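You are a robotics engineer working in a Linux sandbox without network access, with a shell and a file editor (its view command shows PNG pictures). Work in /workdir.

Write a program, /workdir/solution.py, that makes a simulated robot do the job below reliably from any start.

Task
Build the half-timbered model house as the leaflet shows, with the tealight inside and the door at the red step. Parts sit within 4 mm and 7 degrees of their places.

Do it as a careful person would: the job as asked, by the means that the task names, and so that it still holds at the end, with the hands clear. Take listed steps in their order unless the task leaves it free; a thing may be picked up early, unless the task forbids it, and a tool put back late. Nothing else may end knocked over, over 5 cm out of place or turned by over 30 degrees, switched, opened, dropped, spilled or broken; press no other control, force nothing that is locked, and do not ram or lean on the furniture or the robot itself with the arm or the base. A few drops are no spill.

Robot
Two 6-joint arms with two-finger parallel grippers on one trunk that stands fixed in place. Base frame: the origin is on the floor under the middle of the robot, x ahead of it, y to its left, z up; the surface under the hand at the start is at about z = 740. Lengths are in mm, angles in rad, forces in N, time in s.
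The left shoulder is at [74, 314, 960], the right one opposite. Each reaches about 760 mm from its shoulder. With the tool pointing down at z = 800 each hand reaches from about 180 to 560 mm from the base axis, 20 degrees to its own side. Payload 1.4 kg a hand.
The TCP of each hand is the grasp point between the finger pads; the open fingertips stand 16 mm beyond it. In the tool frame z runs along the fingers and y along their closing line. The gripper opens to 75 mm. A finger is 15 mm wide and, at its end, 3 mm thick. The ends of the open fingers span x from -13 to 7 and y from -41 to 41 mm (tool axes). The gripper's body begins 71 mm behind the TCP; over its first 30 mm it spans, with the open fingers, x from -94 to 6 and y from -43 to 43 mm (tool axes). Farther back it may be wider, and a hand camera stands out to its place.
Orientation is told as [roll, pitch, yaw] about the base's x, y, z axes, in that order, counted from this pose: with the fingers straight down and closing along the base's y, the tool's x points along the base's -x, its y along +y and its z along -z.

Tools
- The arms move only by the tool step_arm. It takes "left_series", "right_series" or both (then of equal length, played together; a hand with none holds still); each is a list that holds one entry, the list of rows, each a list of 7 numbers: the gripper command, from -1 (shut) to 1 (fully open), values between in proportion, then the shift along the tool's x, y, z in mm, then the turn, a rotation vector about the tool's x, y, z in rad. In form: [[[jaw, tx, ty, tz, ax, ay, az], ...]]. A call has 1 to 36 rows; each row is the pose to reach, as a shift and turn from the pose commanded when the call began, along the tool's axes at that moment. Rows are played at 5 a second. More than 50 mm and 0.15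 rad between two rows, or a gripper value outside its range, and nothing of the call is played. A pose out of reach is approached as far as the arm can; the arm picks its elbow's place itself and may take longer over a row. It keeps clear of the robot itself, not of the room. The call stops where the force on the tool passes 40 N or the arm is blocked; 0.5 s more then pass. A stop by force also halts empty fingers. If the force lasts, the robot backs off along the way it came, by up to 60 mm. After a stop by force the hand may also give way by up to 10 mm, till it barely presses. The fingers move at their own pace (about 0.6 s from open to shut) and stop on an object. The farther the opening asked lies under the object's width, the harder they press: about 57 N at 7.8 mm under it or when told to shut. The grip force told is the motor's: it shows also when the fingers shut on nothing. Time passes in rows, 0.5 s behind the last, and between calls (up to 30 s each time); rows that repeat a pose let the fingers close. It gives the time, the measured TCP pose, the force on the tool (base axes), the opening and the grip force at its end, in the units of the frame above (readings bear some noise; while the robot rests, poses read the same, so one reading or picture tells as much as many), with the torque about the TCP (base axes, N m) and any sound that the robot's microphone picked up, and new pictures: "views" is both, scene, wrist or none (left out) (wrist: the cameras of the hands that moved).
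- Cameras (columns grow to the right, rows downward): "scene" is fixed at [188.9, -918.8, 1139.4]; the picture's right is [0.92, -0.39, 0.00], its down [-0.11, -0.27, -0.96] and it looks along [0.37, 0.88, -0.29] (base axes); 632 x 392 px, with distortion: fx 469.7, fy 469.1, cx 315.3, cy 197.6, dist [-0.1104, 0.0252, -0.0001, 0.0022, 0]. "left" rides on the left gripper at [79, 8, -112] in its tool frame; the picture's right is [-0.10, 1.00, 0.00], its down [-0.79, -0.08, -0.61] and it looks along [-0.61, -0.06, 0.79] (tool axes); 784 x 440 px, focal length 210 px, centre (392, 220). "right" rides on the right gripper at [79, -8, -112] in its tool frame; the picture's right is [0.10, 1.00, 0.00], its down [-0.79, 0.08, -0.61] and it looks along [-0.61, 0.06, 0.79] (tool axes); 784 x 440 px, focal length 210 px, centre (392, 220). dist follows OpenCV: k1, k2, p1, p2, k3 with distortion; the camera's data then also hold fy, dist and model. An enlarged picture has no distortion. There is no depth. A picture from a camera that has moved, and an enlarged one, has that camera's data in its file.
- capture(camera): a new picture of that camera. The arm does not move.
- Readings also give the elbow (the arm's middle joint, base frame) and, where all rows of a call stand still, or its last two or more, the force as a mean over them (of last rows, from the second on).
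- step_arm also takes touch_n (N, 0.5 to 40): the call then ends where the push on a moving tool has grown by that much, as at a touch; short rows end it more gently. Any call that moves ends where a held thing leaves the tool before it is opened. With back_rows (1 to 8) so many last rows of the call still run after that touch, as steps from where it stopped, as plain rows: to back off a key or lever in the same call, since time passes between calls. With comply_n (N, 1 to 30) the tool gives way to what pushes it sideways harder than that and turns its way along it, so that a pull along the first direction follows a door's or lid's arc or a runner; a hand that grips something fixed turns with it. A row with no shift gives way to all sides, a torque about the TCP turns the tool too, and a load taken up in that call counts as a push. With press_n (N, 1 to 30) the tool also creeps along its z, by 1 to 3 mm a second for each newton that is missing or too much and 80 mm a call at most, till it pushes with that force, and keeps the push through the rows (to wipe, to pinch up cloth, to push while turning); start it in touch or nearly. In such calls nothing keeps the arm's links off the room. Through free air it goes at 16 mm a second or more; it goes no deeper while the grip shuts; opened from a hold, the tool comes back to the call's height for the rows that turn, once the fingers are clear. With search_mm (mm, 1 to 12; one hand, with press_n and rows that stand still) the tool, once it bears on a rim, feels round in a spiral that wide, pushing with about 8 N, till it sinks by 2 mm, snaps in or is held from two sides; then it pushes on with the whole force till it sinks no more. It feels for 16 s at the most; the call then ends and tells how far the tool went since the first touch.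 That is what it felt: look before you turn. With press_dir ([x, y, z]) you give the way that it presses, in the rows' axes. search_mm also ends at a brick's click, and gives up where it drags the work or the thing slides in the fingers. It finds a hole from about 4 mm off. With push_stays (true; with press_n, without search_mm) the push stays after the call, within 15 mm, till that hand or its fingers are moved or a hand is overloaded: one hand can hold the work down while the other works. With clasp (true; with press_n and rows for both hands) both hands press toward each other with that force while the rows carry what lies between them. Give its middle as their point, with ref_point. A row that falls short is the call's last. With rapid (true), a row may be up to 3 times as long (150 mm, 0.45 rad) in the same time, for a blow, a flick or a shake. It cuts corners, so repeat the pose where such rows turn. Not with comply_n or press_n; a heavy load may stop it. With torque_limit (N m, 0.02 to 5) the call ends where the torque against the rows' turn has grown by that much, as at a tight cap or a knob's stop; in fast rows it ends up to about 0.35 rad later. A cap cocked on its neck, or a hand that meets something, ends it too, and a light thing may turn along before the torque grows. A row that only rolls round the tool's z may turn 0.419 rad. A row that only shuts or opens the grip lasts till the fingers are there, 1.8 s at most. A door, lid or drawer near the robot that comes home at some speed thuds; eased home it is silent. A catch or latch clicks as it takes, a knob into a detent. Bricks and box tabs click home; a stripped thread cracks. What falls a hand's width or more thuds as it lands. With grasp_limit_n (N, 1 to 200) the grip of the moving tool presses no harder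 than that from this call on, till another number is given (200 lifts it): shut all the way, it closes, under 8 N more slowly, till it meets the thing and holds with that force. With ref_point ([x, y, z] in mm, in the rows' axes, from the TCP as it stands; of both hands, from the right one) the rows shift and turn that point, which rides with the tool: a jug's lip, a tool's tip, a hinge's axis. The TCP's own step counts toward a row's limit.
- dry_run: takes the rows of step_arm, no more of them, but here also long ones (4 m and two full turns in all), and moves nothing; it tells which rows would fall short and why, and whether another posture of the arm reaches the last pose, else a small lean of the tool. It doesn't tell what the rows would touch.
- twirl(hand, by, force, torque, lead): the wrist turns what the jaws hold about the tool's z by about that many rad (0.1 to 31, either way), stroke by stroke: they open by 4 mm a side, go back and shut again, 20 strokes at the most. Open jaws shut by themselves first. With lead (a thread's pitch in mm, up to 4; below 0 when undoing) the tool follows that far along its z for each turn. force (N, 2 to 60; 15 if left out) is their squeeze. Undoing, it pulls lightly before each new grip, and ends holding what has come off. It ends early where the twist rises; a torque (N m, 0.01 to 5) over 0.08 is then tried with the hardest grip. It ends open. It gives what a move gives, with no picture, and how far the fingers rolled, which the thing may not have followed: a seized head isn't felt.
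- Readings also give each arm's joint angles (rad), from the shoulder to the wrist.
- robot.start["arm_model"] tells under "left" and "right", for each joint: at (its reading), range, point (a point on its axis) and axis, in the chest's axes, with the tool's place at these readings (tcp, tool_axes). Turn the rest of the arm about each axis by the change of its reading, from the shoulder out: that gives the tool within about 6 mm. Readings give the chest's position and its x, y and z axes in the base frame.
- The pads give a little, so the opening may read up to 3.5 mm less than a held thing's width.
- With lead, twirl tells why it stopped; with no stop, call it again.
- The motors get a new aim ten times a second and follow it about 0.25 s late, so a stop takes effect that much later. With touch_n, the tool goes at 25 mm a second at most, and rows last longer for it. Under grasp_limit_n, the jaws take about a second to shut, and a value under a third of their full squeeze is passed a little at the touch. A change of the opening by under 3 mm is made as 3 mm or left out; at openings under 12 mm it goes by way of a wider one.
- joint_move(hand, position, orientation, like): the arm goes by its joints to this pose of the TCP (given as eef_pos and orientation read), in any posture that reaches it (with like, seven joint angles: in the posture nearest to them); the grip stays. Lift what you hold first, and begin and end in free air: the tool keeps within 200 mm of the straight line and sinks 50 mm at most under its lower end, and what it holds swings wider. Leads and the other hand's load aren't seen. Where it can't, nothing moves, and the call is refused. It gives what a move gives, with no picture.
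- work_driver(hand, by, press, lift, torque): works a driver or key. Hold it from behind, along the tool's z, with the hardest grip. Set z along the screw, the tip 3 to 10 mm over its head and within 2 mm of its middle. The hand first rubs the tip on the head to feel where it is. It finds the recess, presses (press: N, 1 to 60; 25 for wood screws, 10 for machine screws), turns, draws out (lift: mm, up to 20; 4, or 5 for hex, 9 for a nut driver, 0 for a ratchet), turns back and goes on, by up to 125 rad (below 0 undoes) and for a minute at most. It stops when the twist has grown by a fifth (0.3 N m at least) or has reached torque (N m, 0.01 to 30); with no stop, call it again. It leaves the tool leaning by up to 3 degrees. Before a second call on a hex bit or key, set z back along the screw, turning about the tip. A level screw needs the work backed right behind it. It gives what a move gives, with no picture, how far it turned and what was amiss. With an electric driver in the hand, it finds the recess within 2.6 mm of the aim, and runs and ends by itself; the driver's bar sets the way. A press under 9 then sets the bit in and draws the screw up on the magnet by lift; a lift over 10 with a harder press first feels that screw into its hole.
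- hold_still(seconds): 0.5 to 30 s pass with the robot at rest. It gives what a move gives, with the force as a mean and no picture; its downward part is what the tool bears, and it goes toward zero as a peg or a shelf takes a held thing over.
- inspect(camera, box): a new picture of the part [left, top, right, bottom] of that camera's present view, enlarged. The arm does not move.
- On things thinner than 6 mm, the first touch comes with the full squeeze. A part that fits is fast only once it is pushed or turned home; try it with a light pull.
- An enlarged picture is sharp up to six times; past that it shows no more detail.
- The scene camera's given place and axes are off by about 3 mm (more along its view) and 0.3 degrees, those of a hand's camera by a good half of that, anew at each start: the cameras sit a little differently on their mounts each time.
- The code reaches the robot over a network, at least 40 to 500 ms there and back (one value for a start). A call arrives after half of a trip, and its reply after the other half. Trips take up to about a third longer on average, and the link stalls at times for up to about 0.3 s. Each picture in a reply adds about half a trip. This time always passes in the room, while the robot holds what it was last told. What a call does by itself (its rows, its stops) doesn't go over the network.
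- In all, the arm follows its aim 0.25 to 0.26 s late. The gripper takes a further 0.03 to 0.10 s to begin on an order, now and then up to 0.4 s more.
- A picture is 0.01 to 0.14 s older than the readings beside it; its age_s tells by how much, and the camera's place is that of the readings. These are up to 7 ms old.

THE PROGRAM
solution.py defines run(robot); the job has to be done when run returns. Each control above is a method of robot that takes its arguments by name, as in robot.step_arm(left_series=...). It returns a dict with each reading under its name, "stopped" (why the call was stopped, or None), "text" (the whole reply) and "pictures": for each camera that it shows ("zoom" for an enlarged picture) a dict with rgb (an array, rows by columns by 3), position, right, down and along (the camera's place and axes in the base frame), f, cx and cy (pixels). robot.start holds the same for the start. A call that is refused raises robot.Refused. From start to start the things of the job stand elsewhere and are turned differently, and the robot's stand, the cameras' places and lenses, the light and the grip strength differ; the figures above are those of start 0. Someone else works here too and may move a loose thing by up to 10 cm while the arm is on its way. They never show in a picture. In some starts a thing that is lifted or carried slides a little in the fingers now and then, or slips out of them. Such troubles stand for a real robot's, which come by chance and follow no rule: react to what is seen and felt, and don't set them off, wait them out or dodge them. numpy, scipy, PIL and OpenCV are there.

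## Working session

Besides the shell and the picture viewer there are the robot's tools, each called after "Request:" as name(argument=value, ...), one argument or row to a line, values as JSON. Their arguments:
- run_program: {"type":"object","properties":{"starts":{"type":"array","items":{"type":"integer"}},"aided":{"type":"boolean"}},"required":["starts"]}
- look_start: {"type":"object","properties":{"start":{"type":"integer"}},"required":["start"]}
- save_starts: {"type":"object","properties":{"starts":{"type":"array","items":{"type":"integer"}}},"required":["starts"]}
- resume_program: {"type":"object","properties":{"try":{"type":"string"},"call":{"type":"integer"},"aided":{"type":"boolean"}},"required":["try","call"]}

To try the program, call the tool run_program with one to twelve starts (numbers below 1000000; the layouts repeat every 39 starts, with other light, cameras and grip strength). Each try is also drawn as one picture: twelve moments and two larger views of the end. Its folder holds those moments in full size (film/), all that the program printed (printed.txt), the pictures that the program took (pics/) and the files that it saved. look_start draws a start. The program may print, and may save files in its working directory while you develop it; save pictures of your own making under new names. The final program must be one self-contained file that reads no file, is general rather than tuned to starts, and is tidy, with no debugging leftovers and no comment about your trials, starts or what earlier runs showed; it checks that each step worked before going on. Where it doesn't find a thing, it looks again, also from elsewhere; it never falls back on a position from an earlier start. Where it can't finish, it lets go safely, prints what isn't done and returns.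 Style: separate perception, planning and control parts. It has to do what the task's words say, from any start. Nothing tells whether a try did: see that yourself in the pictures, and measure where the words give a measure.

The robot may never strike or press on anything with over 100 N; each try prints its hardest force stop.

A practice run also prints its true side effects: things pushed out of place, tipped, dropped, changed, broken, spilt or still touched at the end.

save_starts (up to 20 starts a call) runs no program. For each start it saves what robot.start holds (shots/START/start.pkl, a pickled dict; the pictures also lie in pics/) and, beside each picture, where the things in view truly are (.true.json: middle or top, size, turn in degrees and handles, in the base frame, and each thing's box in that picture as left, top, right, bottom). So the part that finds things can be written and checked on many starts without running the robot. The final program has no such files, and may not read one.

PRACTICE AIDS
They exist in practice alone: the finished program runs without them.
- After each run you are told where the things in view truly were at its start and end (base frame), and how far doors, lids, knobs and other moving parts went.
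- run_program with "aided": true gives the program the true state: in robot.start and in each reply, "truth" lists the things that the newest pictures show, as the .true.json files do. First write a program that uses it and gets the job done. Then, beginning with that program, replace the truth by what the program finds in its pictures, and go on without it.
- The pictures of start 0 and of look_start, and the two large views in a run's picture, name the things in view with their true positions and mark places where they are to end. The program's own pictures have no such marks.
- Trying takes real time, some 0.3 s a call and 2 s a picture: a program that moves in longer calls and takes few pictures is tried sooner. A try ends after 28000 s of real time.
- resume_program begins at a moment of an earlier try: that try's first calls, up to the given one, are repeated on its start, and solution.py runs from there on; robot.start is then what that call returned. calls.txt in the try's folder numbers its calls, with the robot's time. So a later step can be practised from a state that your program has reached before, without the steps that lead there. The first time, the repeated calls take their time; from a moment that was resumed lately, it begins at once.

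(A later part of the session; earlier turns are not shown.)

```bash
cd /workdir && cat src/50_room.py src/55_plan.py
```

```text
# ======================================================================
# Planning: keeping clear of things
# ======================================================================

TRAVEL_GAP = 15.0
LINK_GAP = 55.0
NEAR = 10.0  # clearances beyond this are all as good
STAND = Shape([block(-100, 166, -435, 435, 795, 850, HAND)])
PILLAR = Shape([prism(circle(65, sides=8), -110, 130, HAND)])
LINK_BALL = Shape([prism(circle(45, sides=8), -45, 45, HAND)])
JOINT_WEIGHTS = np.array([450.0, 450.0, 350.0, 250.0, 200.0, 150.0])  # mm of travel for one rad


def raise_to_top(heights, shape, place):
    """Raises a height map to the top of a shape."""
    for solid in shape.solids:
        corners = apply(place, solid.corners)
        (i0, j0), (i1, j1) = cells_of(corners.min(0) - CELL), cells_of(corners.max(0) + CELL) + 1
        normals = solid.planes[:, :3] @ place[:3, :3].T
        offsets = solid.planes[:, 3] + normals @ place[:3, 3] + 0.55 * CELL * np.hypot(*normals[:, :2].T)
        rise = np.where(np.abs(normals[:, 2]) < 1e-6, 1e-6, normals[:, 2])
        levels = (offsets - MAP_POINTS[i0:i1, j0:j1] @ normals[:, :2].T) / rise
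        top = levels[..., rise > 0].min(-1, initial=corners[:, 2].max())
        bottom = levels[..., rise < 0].max(-1, initial=corners[:, 2].min())
        heights[i0:i1, j0:j1] = np.maximum(heights[i0:i1, j0:j1], np.where(top >= bottom, top, 0))


def probe_depth(probing, probed, places):
    """How near the edges of one shape, at these poses in another's frame, come to that other."""
    points = apply(places, probing.probes).reshape(-1, 3)
    points = points[((points > probed.low - NEAR) & (points < probed.high + NEAR)).all(1)]
    return probed.depths(points).min() if len(points) else NEAR


def clearance(movers, tools, bodies):
    """How near shapes that ride on the tool come to the bodies, over these poses of the tool."""
    least = NEAR
    for shape, inner in movers:
        places = tools @ inner
        corners = apply(places, shape.corners)
        low, high = corners.min((0, 1)) - NEAR, corners.max((0, 1)) + NEAR
        for body in bodies:
            if (body.low < high).all() and (body.high > low).all():
                within = body.back @ places
                least = min(least, probe_depth(shape, body.shape, within), probe_depth(body.shape, shape, inverse(within)))
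                if least < 0:
                    return least
    return least


def cover_of(movers):
    return np.vstack([apply(inner, shape.cover) for shape, inner in movers])


class Body:
    """A shape that stands still."""

    def __init__(self, shape, place):
        self.shape, self.place, self.back = shape, place, inverse(place)
        corners = apply(place, shape.corners)
        self.low, self.high = corners.min(0), corners.max(0)


class Room:
    """What one arm has to keep clear of: exactly near things, and by height maps on the way."""

    def __init__(self, hand, floor, bodies, heights=None):
        self.hand, self.floor, self.bodies = hand, floor, bodies
        self.heights = floor.copy() if heights is None else heights
        for body in bodies if heights is None else ():
            raise_to_top(self.heights, body.shape, body.place)

    def including(self, body):
        heights = self.heights.copy()
        raise_to_top(heights, body.shape, body.place)
        return Room(self.hand, self.floor, self.bodies + [body], heights)

    def hand_ceiling(self):
        heights = self.heights.copy()
        raise_to_top(heights, PILLAR, pose(arm_base(self.hand.side)))
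        return cv2.dilate(heights, disc(TRAVEL_GAP)) + TRAVEL_GAP

    def link_ceiling(self):
        return cv2.dilate(self.heights, disc(LINK_GAP)) + LINK_GAP

    def link_headroom(self, points):
        balls = link_balls(points)
        return (balls[..., 2] - look_up(self.link_ceiling, balls)).min(-1)

    def headroom(self, q, cover):
        """How far the arm, and these points on its tool, stay above what travel has to clear."""
        points, _, tools = chain(q, self.hand.side)
        moved = apply(tools, cover)
        return np.minimum((moved[..., 2] - look_up(self.hand_ceiling, moved)).min(-1), self.link_headroom(points))

    def floor_clearance(self, movers, tools):
        moved = apply(tools, cover_of(movers))
        corners = apply(tools, np.vstack([apply(inner, shape.corners) for shape, inner in movers]))
        return min((moved[..., 2] - look_up(self.floor, moved)).min(), corners[..., 2].min() - TABLE_Z)

    def way_to_free_air(self, tool, guided, direction, cover, least):
        """Offsets that lead the tool by a guided shift, and then along a direction, into free air."""
        first = np.linspace(0, 1, 2 + int(np.linalg.norm(guided) / 15))[:, None] * guided
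        offsets = np.vstack([first, guided + np.arange(6, 220, 6)[:, None] * direction])
        q = joints_for(shifted(tool, offsets), self.hand.side)
        within = np.cumprod(joint_room(self.hand.reading_for(q)) > 0).sum()
        earliest = len(first) - 1 + int(np.ceil(least / 6))
        if within <= earliest:
            return None
        free = np.flatnonzero(self.headroom(q[earliest:within], cover) >= 0)
        if not len(free) or self.link_headroom(chain(q[0], self.hand.side)[0]) < -8:
            return None
        return offsets[:earliest + free[0] + 1], len(first) - 1

    def route(self, start, goal, cover):
        """Corners of a path in joint angles, and how deep it dips below the travel clearance."""
        allowance = np.minimum(self.headroom(np.array([start, goal]), cover), 0)

        def dip(a, b):
            q = np.linspace(a, b, int(np.linalg.norm((b - a) * JOINT_WEIGHTS) / 12) + 2)
            from_ends = np.linalg.norm((q[:, None] - [start, goal]) * JOINT_WEIGHTS, axis=2)
            return max(0.0, (np.where(from_ends < 50, allowance, 0).min(1) - self.headroom(q, cover)).max() - 1)

        if dip(start, goal) == 0:
            return [start, goal], 0.0
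        rng = np.random.default_rng(0)
        shares = np.clip(rng.uniform(-0.4, 1.4, (260, 1)), 0, 1)
        jitter = rng.normal(size=(260, 6)) * [0.15, 0.2, 0.3, 0.3, 0.15, 0.2] + [0, -0.35, 0.1, 0.05, 0, 0]
        nodes = np.clip(start + shares * (goal - start) + jitter * rng.uniform(0.2, 1.5, (260, 1)),
                        JOINT_LOW + 0.1, JOINT_HIGH - 0.1)
        nodes = np.vstack([start, goal, nodes[self.headroom(nodes, cover) > 10][:70]])
        lengths = np.linalg.norm((nodes[:, None] - nodes) * JOINT_WEIGHTS, axis=2) + 40
        dips = {}
        while True:
            previous = dijkstra(lengths, indices=1, return_predecessors=True)[1]
            path = [0]
            while path[-1] != 1:
                path.append(previous[path[-1]])
            edges = [tuple(sorted(edge)) for edge in zip(path, path[1:])]
            fresh = [edge for edge in edges if edge not in dips]
            for i, j in fresh:
                dips[i, j] = dip(nodes[i], nodes[j])
                lengths[i, j] = lengths[j, i] = lengths[i, j] + 400 * dips[i, j]
            if not fresh or len(dips) > 500:
                return list(nodes[path]), max(dips[edge] for edge in edges)
# ======================================================================
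# Planning: which hand takes a part how, and the ways to and from it
# ======================================================================

LEANS = np.arange(-70, 71, 10) * DEG
SLACK_TURNS = np.array([-45, -30, -15, 15, 30, 45]) * DEG  # the closing fingers turn a loose part
SLACK_TILTS = np.array([-9, -6, -3, 3, 6, 9]) * DEG  # a racked part gives way in its slot
REGRASP_COST = 2.5
ENTRY_GAP = 3.0
HAND_CORNERS = np.vstack([PALM.corners, CAMERA_MOUNT.corners])


class Goal:
    """A pose for a part on a support (None: the table), which guides it over the given depth."""

    def __init__(self, support, place, depth, final=False):
        self.support, self.place, self.depth, self.final = support, place, depth, final

    @property
    def pose(self):
        return self.place if self.support is None else self.support.pose @ self.place

    def variants(self, kind):
        return [Goal(self.support, self.place @ turn, self.depth, self.final) for turn in kind.turns]


class Grips:
    """Ways to hold a kind of part: the tool's poses in the part's frame, with widths and costs."""

    def __init__(self, kind):
        rows = [(point, angle - np.pi / 2 + flip, lean, width, cost + 0.7 * (lean / (45 * DEG)) ** 2)
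                for point, angle, width, cost in kind.holds for flip in (0, np.pi) for lean in LEANS]
        self.pads, rolls, leans, self.widths, self.costs = (np.array(column, float) for column in zip(*rows))
        turns = rot_z(rolls) @ rot_y(leans) @ FINGERS_DOWN
        self.tools = pose(self.pads - PAD * turns[:, :, 2], turns)


grips_for = functools.cache(Grips)


def guided_depth(thing):
    """How far a thing has to be drawn out of where it is."""
    if thing.support is None:
        return 0.0
    return thing.kind.depth if thing.support.kind is PLINTH else RACK_DEPTH


def posture_costs(hand, tools):
    """The cost of reaching each tool pose; infinite where the arm can't."""
    q = joints_for(tools, hand.side)
    costs = np.full(q.shape[:-1], np.inf)
    near = joint_room(q) > -0.12
    q = q[near]
    room = joint_room(q - hand.error_at(q))
    costs[near] = np.where(room > 0, 1.5 * np.maximum(1 - room / 0.4, 0) ** 2 + 0.4 * (q[:, 4] - np.pi / 2) ** 2, np.inf)
    return costs


def station_costs(room, tools, ways, depth):
    """Rough costs of working at these tool poses, with a part that is guided along the ways."""
    costs = posture_costs(room.hand, shifted(tools, ways * (depth + (45 if depth > 50 else 18))))
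    near = np.isfinite(costs)
    corners = apply(tools[near], HAND_CORNERS)
    clear = (corners[..., 2] - look_up(room.heights, corners)).min(-1) > 0
    costs[near] = np.where(clear, (costs[near] + posture_costs(room.hand, tools[near])) / 2, np.inf)
    return costs


def tightness(distance, least):
    return np.inf if distance < least else 1.5 * max(0.0, 1 - distance / NEAR) ** 2


class Leg:
    """Corners of a way from a station into free air, as shifts of the tool, and the hand's opening on it."""

    def __init__(self, cost=np.inf, corners=(), opening=FULL_OPENING):
        self.cost, self.corners, self.opening = cost, corners, opening


def empty_leg(room, part, tool, openings):
    """The best way for the open hand to a part that stands in the room, or away from it."""
    across = tool[:3, 1]
    upward = unit(UP - across * across[2])
    directions = [-tool[:3, 2]] + ([upward] if upward @ tool[:3, 2] > -0.97 else [])
    best, crowded = Leg(), room.including(part)
    for (opening, cost), direction in itertools.product(openings, directions):
        movers = hand_bodies(opening)
        way = cost < best.cost and crowded.way_to_free_air(tool, np.zeros(3), direction, cover_of(movers), 30)
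        if not way:
            continue
        tools = shifted(tool, way[0][1::2])
        cost += np.linalg.norm(way[0][-1]) / 400
        cost += tightness(min(room.floor_clearance(movers[2:], tools), clearance(movers[2:], tools, crowded.bodies)), 3.5)
        if cost < best.cost and min(room.floor_clearance(movers[:2], tools), clearance(movers[:2], tools, [part])) > 0.4:
            cost += tightness(clearance(movers[:2], tools, room.bodies), 2.0)
            if cost < best.cost:
                best = Leg(cost, [way[0][-1]], opening)
    return best


def laden_leg(room, kind, grip, width, tool, depth):
    """The best way for a hand with a part in it between free air and the part's seat."""
    held = [(kind.hull, inverse(grip))]
    movers = hand_bodies(width)
    out = (tool @ inverse(grip))[:3, 2] if depth else UP
    home = unit((arm_base(room.hand.side) - tool[:3, 3]) * [1, 1, 0])
    guided = out * (depth + ENTRY_GAP)
    for cost, direction in ((0.0, out), (0.2, unit(UP + 0.5 * home)), (0.4, unit(UP + 1.5 * home))):
        way = room.way_to_free_air(tool, guided, direction, cover_of(movers + held), 10)
        if not way:
            continue
        offsets, entry = way
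        tools = shifted(tool, offsets)
        if clearance(held, tools[entry::2], room.bodies) < 1.2:
            continue
        cost += tightness(min(room.floor_clearance(movers[2:], tools[:1]), clearance(movers[2:], tools[::2], room.bodies)), 3.5)
        cost += tightness(clearance(movers[:2], tools[::2], room.bodies), 2.0)
        if np.isfinite(cost):
            return Leg(cost, [guided, offsets[-1]], width)
    return Leg()


class Taking:
    """A hand takes a part: the grip that it ends with, and the tool's pose on the part as it lies."""

    def __init__(self, room, kind, place, depth, grip, station, width, cost):
        self.hand, self.grip, self.station, self.width = room.hand, grip, station, width
        tool = place @ station
        slack = gap(grip, station)[1]
        gaps = (FULL_OPENING,) if slack > 12 * DEG else (24, 14)
        self.approach = empty_leg(room, Body(kind.hull, place), tool,
                                  [(min(width + extra, FULL_OPENING), 0.6 * k) for k, extra in enumerate(gaps)])
        self.lift = laden_leg(room, kind, grip, width, tool, depth) if np.isfinite(self.approach.cost) else Leg()
        self.cost = cost + self.approach.cost + self.lift.cost


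class Setting:
    """A hand sets a part down at a goal."""

    def __init__(self, room, kind, goal, grip, width, cost=0.0):
        self.hand, self.goal = room.hand, goal
        tool = goal.pose @ grip
        self.entry = laden_leg(room, kind, grip, width, tool, goal.depth)
        openings = [(min(width + extra, FULL_OPENING), 0.4 * k) for k, extra in enumerate((18, 11))]
        self.retreat = empty_leg(room, Body(kind.hull, goal.pose), tool, openings) if np.isfinite(self.entry.cost) else Leg()
        self.cost = cost + self.entry.cost + self.retreat.cost


class Takings:
    """All ways for one hand to take a part that lies at a given pose, checked only when asked for."""

    def __init__(self, room, kind, place, depth, slack=True):
        self.room, self.kind, self.place, self.depth = room, kind, place, depth
        self.grips = grips = grips_for(kind)
        tweaks = [(np.eye(3), 0.0)]
        if slack and depth == 0 and len(kind.turns) < 4:
            tweaks += [(rot_exp(place[2, :3] * angle), 1.5 + abs(angle) / (15 * DEG)) for angle in SLACK_TURNS]
        elif slack and depth == RACK_DEPTH:
            along = np.cross(grips.tools[:, :3, 1], UP)
            tweaks += [(Rotation.from_rotvec(along * angle).as_matrix(), 0.3 + (angle / (4.5 * DEG)) ** 2) for angle in SLACK_TILTS]
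        self.stations = np.array([turned_about(grips.tools, grips.pads, turn) for turn, _ in tweaks])
        self.rough = station_costs(room, place @ self.stations, place[:3, 2] if depth else UP, depth)
        self.rough += grips.costs + np.array([cost for _, cost in tweaks])[:, None]
        self.costs = self.rough.min(0)
        self.checked = {}

    def check(self, number):
        """The best real taking with this grip; its cost replaces the rough one."""
        if number not in self.checked:
            grips = self.grips
            tries = [Taking(self.room, self.kind, self.place, self.depth, grips.tools[number], self.stations[k, number],
                            grips.widths[number], self.rough[k, number])
                     for k in np.argsort(self.rough[:, number])[:2] if np.isfinite(self.rough[k, number])]
            self.checked[number] = min(tries, key=lambda each: each.cost)
            self.costs[number] = self.checked[number].cost
        return self.checked[number]


class Settings:
    """All ways for one hand to set a part down at a goal, checked only when asked for."""

    def __init__(self, room, kind, goal, wanted=slice(None)):
        self.room, self.kind, self.goals, self.grips = room, kind, goal.variants(kind), grips_for(kind)
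        tools = np.array([each.pose for each in self.goals])[:, None] @ self.grips.tools[wanted]
        self.costs = np.full((len(self.goals), len(self.grips.tools)), np.inf)
        self.costs[:, wanted] = station_costs(room, tools, goal.pose[:3, 2], goal.depth)
        self.checked = {}

    def check(self, turn, number):
        if (turn, number) not in self.checked:
            self.checked[turn, number] = Setting(self.room, self.kind, self.goals[turn], self.grips.tools[number],
                                                 self.grips.widths[number], self.costs[turn, number])
            self.costs[turn, number] = self.checked[turn, number].cost
        return self.checked[turn, number]


class Transfer:
    def __init__(self, taking=None, setting=None):
        self.taking, self.setting = taking, setting
        self.cost = np.inf if taking is None else taking.cost + setting.cost


def rough_cost(pairs):
    return min((takings.costs + settings.costs).min() for takings, settings in pairs)


def best_transfer(pairs, most=60, limit=np.inf):
    """The cheapest transfer among pairs of takings and settings of the same hand."""
    best = Transfer()
    for _ in range(most):
        totals = [takings.costs + settings.costs for takings, settings in pairs]
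        pick = int(np.argmin([total.min() for total in totals]))
        if totals[pick].min() >= min(best.cost - 0.5, limit):
            break
        (takings, settings), (turn, number) = pairs[pick], np.unravel_index(totals[pick].argmin(), totals[pick].shape)
        if np.isfinite(takings.check(number).cost):
            best = min(best, Transfer(takings.check(number), settings.check(turn, number)), key=lambda each: each.cost)
    return best


class Planner:
    def __init__(self, world, ground):
        self.world, self.ground = world, ground
        self.waiting = {}  # for each hand, the joint angles at which it waits while the other works

    def room(self, hand, without=(), other_joints=None):
        """The room for one hand, without some things; things in a hand don't count."""
        other, = (each for each in self.world.hands if each is not hand)
        points, _, tool = chain(self.waiting[other] if other_joints is None else other_joints, other.side)
        bodies = [Body(thing.kind.hull, thing.pose) for thing in self.world.things
                  if thing not in without and thing.support not in self.world.hands and thing.pose[2, 3] > 0]
        bodies += [Body(STAND, np.eye(4)), Body(PILLAR, pose(arm_base(other.side)))]
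        bodies += [Body(shape, tool @ inner) for shape, inner in hand_bodies(FULL_OPENING)]
        bodies += [Body(LINK_BALL, pose(centre)) for centre in link_balls(points)]
        return Room(hand, self.ground.heights, bodies)

    def takings(self, thing):
        return [Takings(self.room(hand, [thing]), thing.kind, thing.pose, guided_depth(thing)) for hand in self.world.hands]

    @staticmethod
    def pairs(all_takings, goal):
        return [(takings, Settings(takings.room, takings.kind, goal, np.isfinite(takings.costs))) for takings in all_takings]

    def next_transfer(self, things, goals):
        """Which of the like things to move next, toward which of the goals, and how."""
        takings = [self.takings(thing) for thing in things]
        pairs = [[self.pairs(each, goal) for goal in goals] for each in takings]
        rough = np.minimum([[rough_cost(each) for each in row] for row in pairs], 20)
        matched = sorted(zip(*linear_sum_assignment(rough ** 2)), key=lambda match: rough[match])
        best = (np.inf, None, None, None)
        for i, j in matched:
            transfer = best_transfer(pairs[i][j], limit=best[0])
            if transfer.cost < best[0]:
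                best = transfer.cost, things[i], goals[j], transfer
            if best[0] < 2 * REGRASP_COST:
                return best[1:]
        for i, j in matched:
            cost, transfer = self.regrasp(things[i], takings[i], goals[j], best[0])
            if cost < best[0]:
                return things[i], goals[j], transfer
        return best[1:]

    def rests_for(self, thing, room):
        """Goals at which a part can be left standing for a new grip."""
        kind = thing.kind
        racks = [(rack, place) for rack in self.world.things for racked, place in RACKED.get(rack.kind, ())
                 if np.allclose(racked.hull.high[:2], kind.hull.high[:2]) and kind.depth == racked.depth]
        if racks:
            turns = np.arange(2) * np.pi / 2 if kind.stand else [0]
            goals = [Goal(rack, place @ pose(rotation=rot_z(turn)), RACK_DEPTH) for rack, place in racks for turn in turns
                     if all(gap(rider.place, place)[0] > 15 for rider in self.world.riders(rack) if rider is not thing)]
            return goals + [Goal(each.support, each.place @ pose(rotation=rot_z(np.pi)), each.depth)
                            for each in goals if len(kind.turns) == 1]
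        rng = np.random.default_rng(0)
        places = pose(np.c_[rng.uniform((200, -520), (560, 520), (1500, 2)), np.full(1500, TABLE_Z + kind.stand)],
                      rot_z(rng.uniform(-np.pi, np.pi, 1500)))
        points = apply(places, kind.hull.cover)
        free = np.minimum(distance_within(room.heights <= TABLE_Z), self.ground.inland + 10)
        return [Goal(None, place, 0.0) for place in places[look_up(free, points).min(1) > 22][:120]]

    def regrasp(self, thing, takings, goal, limit=np.inf):
        """The cost of reaching a goal by way of a rest, and the transfer to that rest."""
        kind = thing.kind
        for each in takings:
            for number in np.argsort(each.costs)[:25]:
                if np.isfinite(each.costs[number]) and sum(np.isfinite(t.cost) for t in each.checked.values()) < 8:
                    each.check(number)
            each.costs[[number not in each.checked for number in range(len(each.costs))]] = np.inf
        finals = [Settings(each.room, kind, goal) for each in takings]
        options = []
        for rest in self.rests_for(thing, takings[0].room):
            first = self.pairs(takings, rest)
            if rough_cost(first) < limit:
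                second = [(Takings(each.room, kind, rest.pose, rest.depth, False), each) for each in finals]
                options.append((rough_cost(first) + rough_cost(second) + REGRASP_COST, first, second))
        best = limit, Transfer()
        for rough, first, second in sorted(options, key=lambda option: option[0])[:12]:
            if rough > best[0] - 1.5:
                break
            there = best_transfer(first, 12)
            cost = there.cost + REGRASP_COST + (best_transfer(second, 20).cost if there.cost < best[0] else 0)
            if cost < best[0]:
                best = cost, there
        return best

    def setting_for(self, hand, thing, goals):
        """The best way to set down a held thing as it now sits in the fingers."""
        room, grip = self.room(hand), inverse(thing.place)
        costs = [station_costs(room, (goal.pose @ grip)[None], goal.pose[:3, 2], goal.depth)[0] for goal in goals]
        tries = [Setting(room, thing.kind, goals[k], grip, hand.opening, costs[k])
                 for k in np.argsort(costs)[:8] if np.isfinite(costs[k])]
        return min((each for each in tries if np.isfinite(each.cost)), key=lambda each: each.cost, default=None)
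```

```bash
cd /workdir && cat src/57_site.py src/60_control.py
```

```text
# ======================================================================
# Planning: where the house is built, and where the cameras look from
# ======================================================================

RING_WIDTH = 46.2


def ring_grips():
    """Poses of the tool on the plinth, with the fingertips just over the board beside the ring."""
    rolls, leans = (grid.ravel() for grid in np.meshgrid(np.arange(18) * 20 * DEG, np.arange(-4, 5) * 10 * DEG))
    turns = rot_z(rolls) @ rot_y(leans) @ FINGERS_DOWN
    lowest = np.c_[7 * np.sign(-turns[:, 2, 0].round(6)), 0 * leans, 16 + 0 * leans]
    return pose((0, 0, BOARD_Z + 1) - (turns @ lowest[..., None])[..., 0], turns), 1.5 * (leans / (40 * DEG)) ** 2


def site_costs(planner, sites, steps):
    """How hard the steps would be with the plinth at each site."""
    total = np.zeros(len(sites))
    for step in steps:
        for kind in dict.fromkeys(kind for kind, _ in step if len(kind.turns) < 4):
            things = [thing for thing in planner.world.things if thing.kind is kind and not thing.built]
            if not things:
                continue
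            grips = grips_for(kind)
            places = np.array([[place @ turn for turn in kind.turns] for each, place in step if each is kind])
            seats = sites[:, None, None] @ places
            seats = shifted(seats, seats[..., :3, 2] * (kind.depth + (45 if kind.depth > 50 else 18)))
            costs = np.full((len(sites), len(places), len(things)), 25.0)
            for hand, takings in zip(planner.world.hands, zip(*(planner.takings(thing) for thing in things))):
                wanted = np.unique(np.r_[[np.argsort(each.costs)[:14] for each in takings]].ravel().tolist()
                                   + np.argsort(grips.costs)[:14].tolist())
                setting = posture_costs(hand, seats[:, :, :, None] @ grips.tools[wanted]).min(2)
                for k, each in enumerate(takings):
                    taking = np.minimum(each.costs[wanted], grips.costs[wanted] + 2 * REGRASP_COST)
                    costs[:, :, k] = np.minimum(costs[:, :, k], (setting + taking).min(-1))
            total += [matrix[linear_sum_assignment(matrix)].sum() for matrix in costs]
    return total


class Slide:
    """A hand draws the plinth over the table by its ring."""

    def __init__(self, hand, station, approach, path):
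        self.hand, self.station, self.approach, self.path = hand, station, approach, path


def plan_slide(planner, plinth, steps):
    """A slide to where the arms reach all places of the house well; None where staying is as good."""
    rooms = [planner.room(hand, [plinth]) for hand in planner.world.hands]
    heights = np.minimum(rooms[0].heights, rooms[1].heights)
    free = np.minimum(distance_within(heights <= TABLE_Z), planner.ground.inland + 25)
    rim = PLINTH.hull.probes[PLINTH.hull.probes[:, 2] < 1]
    rng = np.random.default_rng(0)
    sites = pose(np.c_[rng.uniform((250, -140), (440, 200), (2500, 2)), np.full(2500, plinth.pose[2, 3])],
                 rot_z(yaw_of(plinth.pose) + rng.uniform(-100, 100, 2500) * DEG))
    gaps = look_up(free, apply(sites, rim)).min(1)
    sites, gaps = (np.concatenate([[first], rest[gaps > 20][:260]]) for first, rest in ((plinth.pose, sites), (40, gaps)))
    costs = site_costs(planner, sites, steps) + np.maximum(45 - gaps, 0) / 12
    costs[1:] += [1 + 0.004 * distance + 0.6 * angle for distance, angle in (gap(plinth.pose, site) for site in sites[1:])]

    at_start = look_up(free, apply(plinth.pose, rim)).min()
    shares = np.linspace(0, 1, 13)
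    stations, grip_costs = ring_grips()
    for number in np.argsort(costs)[:60]:
        if number == 0:
            return None
        shift, turn = sites[number][:3, 3] - plinth.pose[:3, 3], wrap(yaw_of(sites[number]) - yaw_of(plinth.pose))
        for lag in (0, 0.3, 0.6):
            path = pose(plinth.pose[:3, 3] + np.minimum(shares / (1 - lag / 2), 1)[:, None] * shift,
                        rot_z(yaw_of(plinth.pose) + turn * np.maximum(shares - lag, 0) / (1 - lag)))
            if (look_up(free, apply(path, rim)).min(1) < np.minimum(at_start - 1 + 30 * shares, 15)).any():
                continue
            tools = path[:, None] @ stations
            totals = np.array([posture_costs(room.hand, tools).max(0) + grip_costs
                               + np.where(np.ptp(joints_for(tools, room.hand.side)[..., 5], axis=0) < 3, 0, np.inf)
                               for room in rooms])
            for side, grip in zip(*np.unravel_index(np.argsort(totals, axis=None)[:4], totals.shape)):
                if totals[side, grip] < 3 and clearance(hand_bodies(FULL_OPENING), tools[:, grip], rooms[side].bodies) > 6:
                    approach = empty_leg(rooms[side], Body(PLINTH.hull, plinth.pose), tools[0, grip], [(RING_WIDTH + 24, 0)])
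                    if np.isfinite(approach.cost):
                        return Slide(rooms[side].hand, stations[grip], approach, path)
    return None


def viewpoint(room, cover, target, distance, elevation, penalty=None, seed=0):
    """Joint angles from which the hand's camera has a free view of a point."""
    hand, rng, count = room.hand, np.random.default_rng(seed), 5000
    distances = distance * rng.uniform(0.8, 1.3, count)
    elevations = np.clip(elevation + rng.normal(0, 0.2, count), 0.25, 1.5)
    aside = rng.uniform((-0.6, 0.1), (0.6, 0.55), (count, 2))  # of the point in the picture, away from the fingers
    toward = rot_z(rng.uniform(-np.pi, np.pi, count)) @ rot_y(np.pi / 2 + elevations)
    turns = toward @ rot_z(np.pi / 2 + rng.normal(0, 0.7, count)) @ rot_y(aside[:, 0]) @ rot_x(-aside[:, 1])
    q = joints_for(pose(target - toward[:, :, 2] * distances[:, None], turns) @ inverse(hand.camera.place), hand.side)
    costs = 3 * np.log(distances / distance) ** 2 + 3 * (elevations - elevation) ** 2 + 0.3 * (q[:, 4] - np.pi / 2) ** 2
    near = joint_room(q) > 0.2
    q, costs = q[near], costs[near]
    costs += np.linalg.norm((q - hand.joints) * JOINT_WEIGHTS, axis=1) / 1500 + (0 if penalty is None else penalty(q))
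    best = np.argsort(costs)[:150]
    best = best[room.headroom(q[best], cover) > 25] if len(best) else best
    return q[best[0]] if len(best) else None


def waiting_joints(room, house):
    """A posture out of the other arm's way, with the house in view."""
    side = room.hand.side

    def in_the_way(q):
        points, _, tools = chain(q, side)
        spots = np.concatenate([points[:, 2:5], apply(tools, HAND_CORNERS), tools[:, None, :3, 3]], 1)
        return np.maximum(300 + side * spots[..., 1].T, 0).max(0) / 30 + np.maximum(tools[:, 0, 3] - 380, 0) / 100

    return viewpoint(room, cover_of(hand_bodies(FULL_OPENING)), apply(house, (0, 0, 80)), 450, 30 * DEG, in_the_way)
# ======================================================================
# Control: moving the soft arms along planned ways
# ======================================================================

ROW_SHIFT, ROW_TURN, MOST_ROWS = 44.0, 0.13, 36
STIFFNESS = np.array([65.0, 75.0, 70.0, 40.0, 10.0, 10.0]) * 1000  # N mm for one rad
FRICTION = np.array([4.5, 15.0, 9.0, 5.0, 9.0, 8.0]) / 1000  # how far a joint lags its command
SHAKE = np.array([6.0, 16.0, -13.0, 8.0, 10.0, 8.0]) / 1000  # just frees every joint
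DYING_SHAKE = np.array([2.2, -2.0, 1.8, -1.6, 1.4, -1.2, 1.0, 0.0])[:, None] * SHAKE


class Trouble(Exception):
    """A step didn't go as planned."""


def read_pose(reply, name):
    return pose(reply[name + "_eef_pos"], Rotation.from_euler("xyz", reply[name + "_orientation"]).as_matrix() @ FINGERS_DOWN)


def paced(path, side, pace):
    """Picks rows from a dense path of joint angles, easing in and out; at pace 1 they are the longest allowed."""
    tools = forward(path, side)
    shifts = np.linalg.norm(np.diff(tools[:, :3, 3], axis=0), axis=1)
    turns = np.linalg.norm(np.diff(tools[:, :3, :3], axis=0), axis=(1, 2)) * ROOT_HALF
    effort = np.r_[0, np.cumsum(np.maximum(shifts / ROW_SHIFT, turns / ROW_TURN) + 1e-9)]
    for count in itertools.count(1):
        steps = np.minimum(pace, 0.35 * np.minimum(np.arange(1, count + 1), np.arange(count, 0, -1)))
        if steps.sum() >= effort[-1]:
            marks = np.cumsum(steps) / steps.sum() * effort[-1]
            return np.stack([np.interp(marks, effort, column) for column in path.T], 1)


def against_friction(start, rows):
    """Leads each joint by its lag, in the direction in which it is about to move."""
    before, after = np.vstack([start, start, rows])[:len(rows)], np.vstack([rows, rows[-1], rows[-1]])[2:]
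    return rows + FRICTION * np.clip((after - before) / (0.3 * FRICTION), -1, 1)


class Arm:
    """Commands one arm. Rows are joint angles as the motors read them; poses are true ones."""

    def __init__(self, robot, world, hand):
        self.robot, self.world, self.hand = robot, world, hand
        self.command, self.command_known = read_pose(robot.start, hand.name), False
        self.jaw, self.sag = FULL_OPENING, np.zeros(3)
        self.take_in(robot.start)

    def take_in(self, reply):
        joints = joints_for(read_pose(reply, self.hand.name), self.hand.side)
        self.world.take_readings(self.hand, joints, reply[self.hand.name + "_width"])

    def take_command(self):
        """Makes the present pose the commanded one, from which all rows count."""
        self.command = forward(self.hand.read_joints, self.hand.side)
        angles = Rotation.from_matrix(self.command[:3, :3] @ FINGERS_DOWN).as_euler("xyz")
        with contextlib.suppress(self.robot.Refused):
            self.take_in(self.robot.joint_move(hand=self.hand.name, position=self.command[:3, 3].tolist(),
                                               orientation=angles.tolist()))
            self.command_known = True

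    def play(self, rows, jaws=None, **options):
        tools = list(shifted(forward(np.asarray(rows), self.hand.side), self.sag))
        jaws = [self.jaw] * len(tools) if jaws is None else list(jaws)
        while tools:
            series, last = [], self.command
            while tools and len(series) < MOST_ROWS and gap(self.command, last)[1] < 2.4:
                share = 1 / max(1.0, *np.divide(gap(last, tools[0]), (49.0, 0.147)))
                self.jaw = jaws[0] if share < 1 else jaws.pop(0)
                last = blend(last, tools[0], share) if share < 1 else tools.pop(0)
                series.append([float(2 * self.jaw / FULL_OPENING - 1), *pose_twist(inverse(self.command) @ last).tolist()])
            reply = self.robot.step_arm(**{self.hand.name + "_series": [series]}, **options)
            self.command = last
            self.take_in(reply)
            if reply["stopped"] or "out of reach" in reply["text"]:
                self.command, self.command_known = read_pose(reply, self.hand.name), False
                raise Trouble(f"the {self.hand.name} arm stopped: {reply['stopped'] or 'out of reach'}")

    def rows_for(self, tools):
        rows = self.hand.reading_for(joints_for(tools, self.hand.side))
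        if joint_room(rows).min() < -0.05:
            raise Trouble(f"the {self.hand.name} arm can't reach that far")
        return rows

    def travel(self, corners, opening=None):
        """Follows a path of true joint angles through free air."""
        if not self.command_known:
            self.take_command()
        path = np.vstack([np.linspace(a, b, 40) for a, b in zip(corners, corners[1:])])
        rows = paced(self.hand.reading_for(path), self.hand.side, 1.0)
        rows = np.vstack([against_friction(self.hand.read_joints, rows), rows[-1]])
        half = len(rows) // 2
        self.play(rows, [self.jaw] * half + [self.jaw if opening is None else opening] * (len(rows) - half))

    def straight_rows(self, tools, pace):
        rows, at = [], self.hand.pose
        for tool in tools:
            path = self.rows_for(np.array([blend(at, tool, share) for share in np.linspace(0, 1, 12)]))
            rows.append(against_friction(path[0], paced(path, self.hand.side, pace)))
            at = tool
        return np.vstack(rows), path[-1]

    def glide(self, *tools, pace=0.35):
        """Moves the tool along straight lines."""
        rows, end = self.straight_rows(tools, pace)
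        self.play(np.vstack([rows, rows[-1], end]))

    def settle(self, tool, point=(0, 0, 0), within=1.0, pace=0.35, tries=3):
        """Brings a point on the tool to rest at its place, shaking the joints free of their friction."""
        rows, end = self.straight_rows([tool], pace)
        for attempt in range(tries):
            lead_in = rows if attempt == 0 and gap(self.hand.pose, tool)[0] > 6 else np.zeros((0, 6))
            self.play(np.vstack([lead_in, end + DYING_SHAKE]))
            miss = apply(tool, point) - apply(self.hand.pose, point)
            self.sag = np.clip(self.sag + 0.2 * miss.clip(-3, 3), -8, 8)
            if np.linalg.norm(miss) < within:
                break

    def lead_for(self, joints, force, point=(0, 0, 0), torque=(0, 0, 0)):
        """How far the commands have to lead the joints for a point on the tool to push with a force."""
        arm = forward(joints, self.hand.side)[:3, :3] @ point
        return tool_jacobian(joints, self.hand.side).T @ np.r_[force, np.cross(arm, force) + torque] / STIFFNESS

    def press(self, tools, forces, point=(0, 0, 0), shake=1.3):
        """Goes through poses and pushes, one for each row, with shaking joints."""
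        rows = self.rows_for(np.array(tools)) + [self.lead_for(self.hand.joints, force, point) for force in forces]
        self.play(np.vstack([rows + shake * SHAKE * (-1.0) ** np.arange(len(rows))[:, None], rows[-1]]))

    def haul(self, tools, drag, radius, lift):
        """Draws a gripped load along a path against its friction, which acts at about this radius."""
        rows = paced(self.rows_for(tools), self.hand.side, 0.25)
        rows = np.vstack([self.hand.read_joints, rows])
        places = forward(rows, self.hand.side)
        shifts = np.diff(places[:, :3, 3], axis=0) * (1, 1, 0)
        spins = np.array([yaw_of(b @ inverse(a)) for a, b in zip(places, places[1:])])
        slips = drag * unit(np.c_[shifts, radius * spins])
        leads = np.array([self.lead_for(row, slip[:3] + lift * UP, torque=radius * slip[3] * UP)
                          for row, slip in zip(rows[1:], slips)])
        ramp = rows[0] + np.linspace(0.25, 1, 4)[:, None] * leads[0]
        self.play(np.vstack([ramp, against_friction(rows[0], rows[1:]) + leads]))

    def relax(self):
        self.play([self.hand.read_joints])

    def set_jaw(self, opening, **options):
        """Opens or shuts the fingers while the arm stays as it is."""
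        row = joints_for(shifted(self.command, -self.sag), self.hand.side)
        self.play([row] * 2, [opening] * 2, **options)
```

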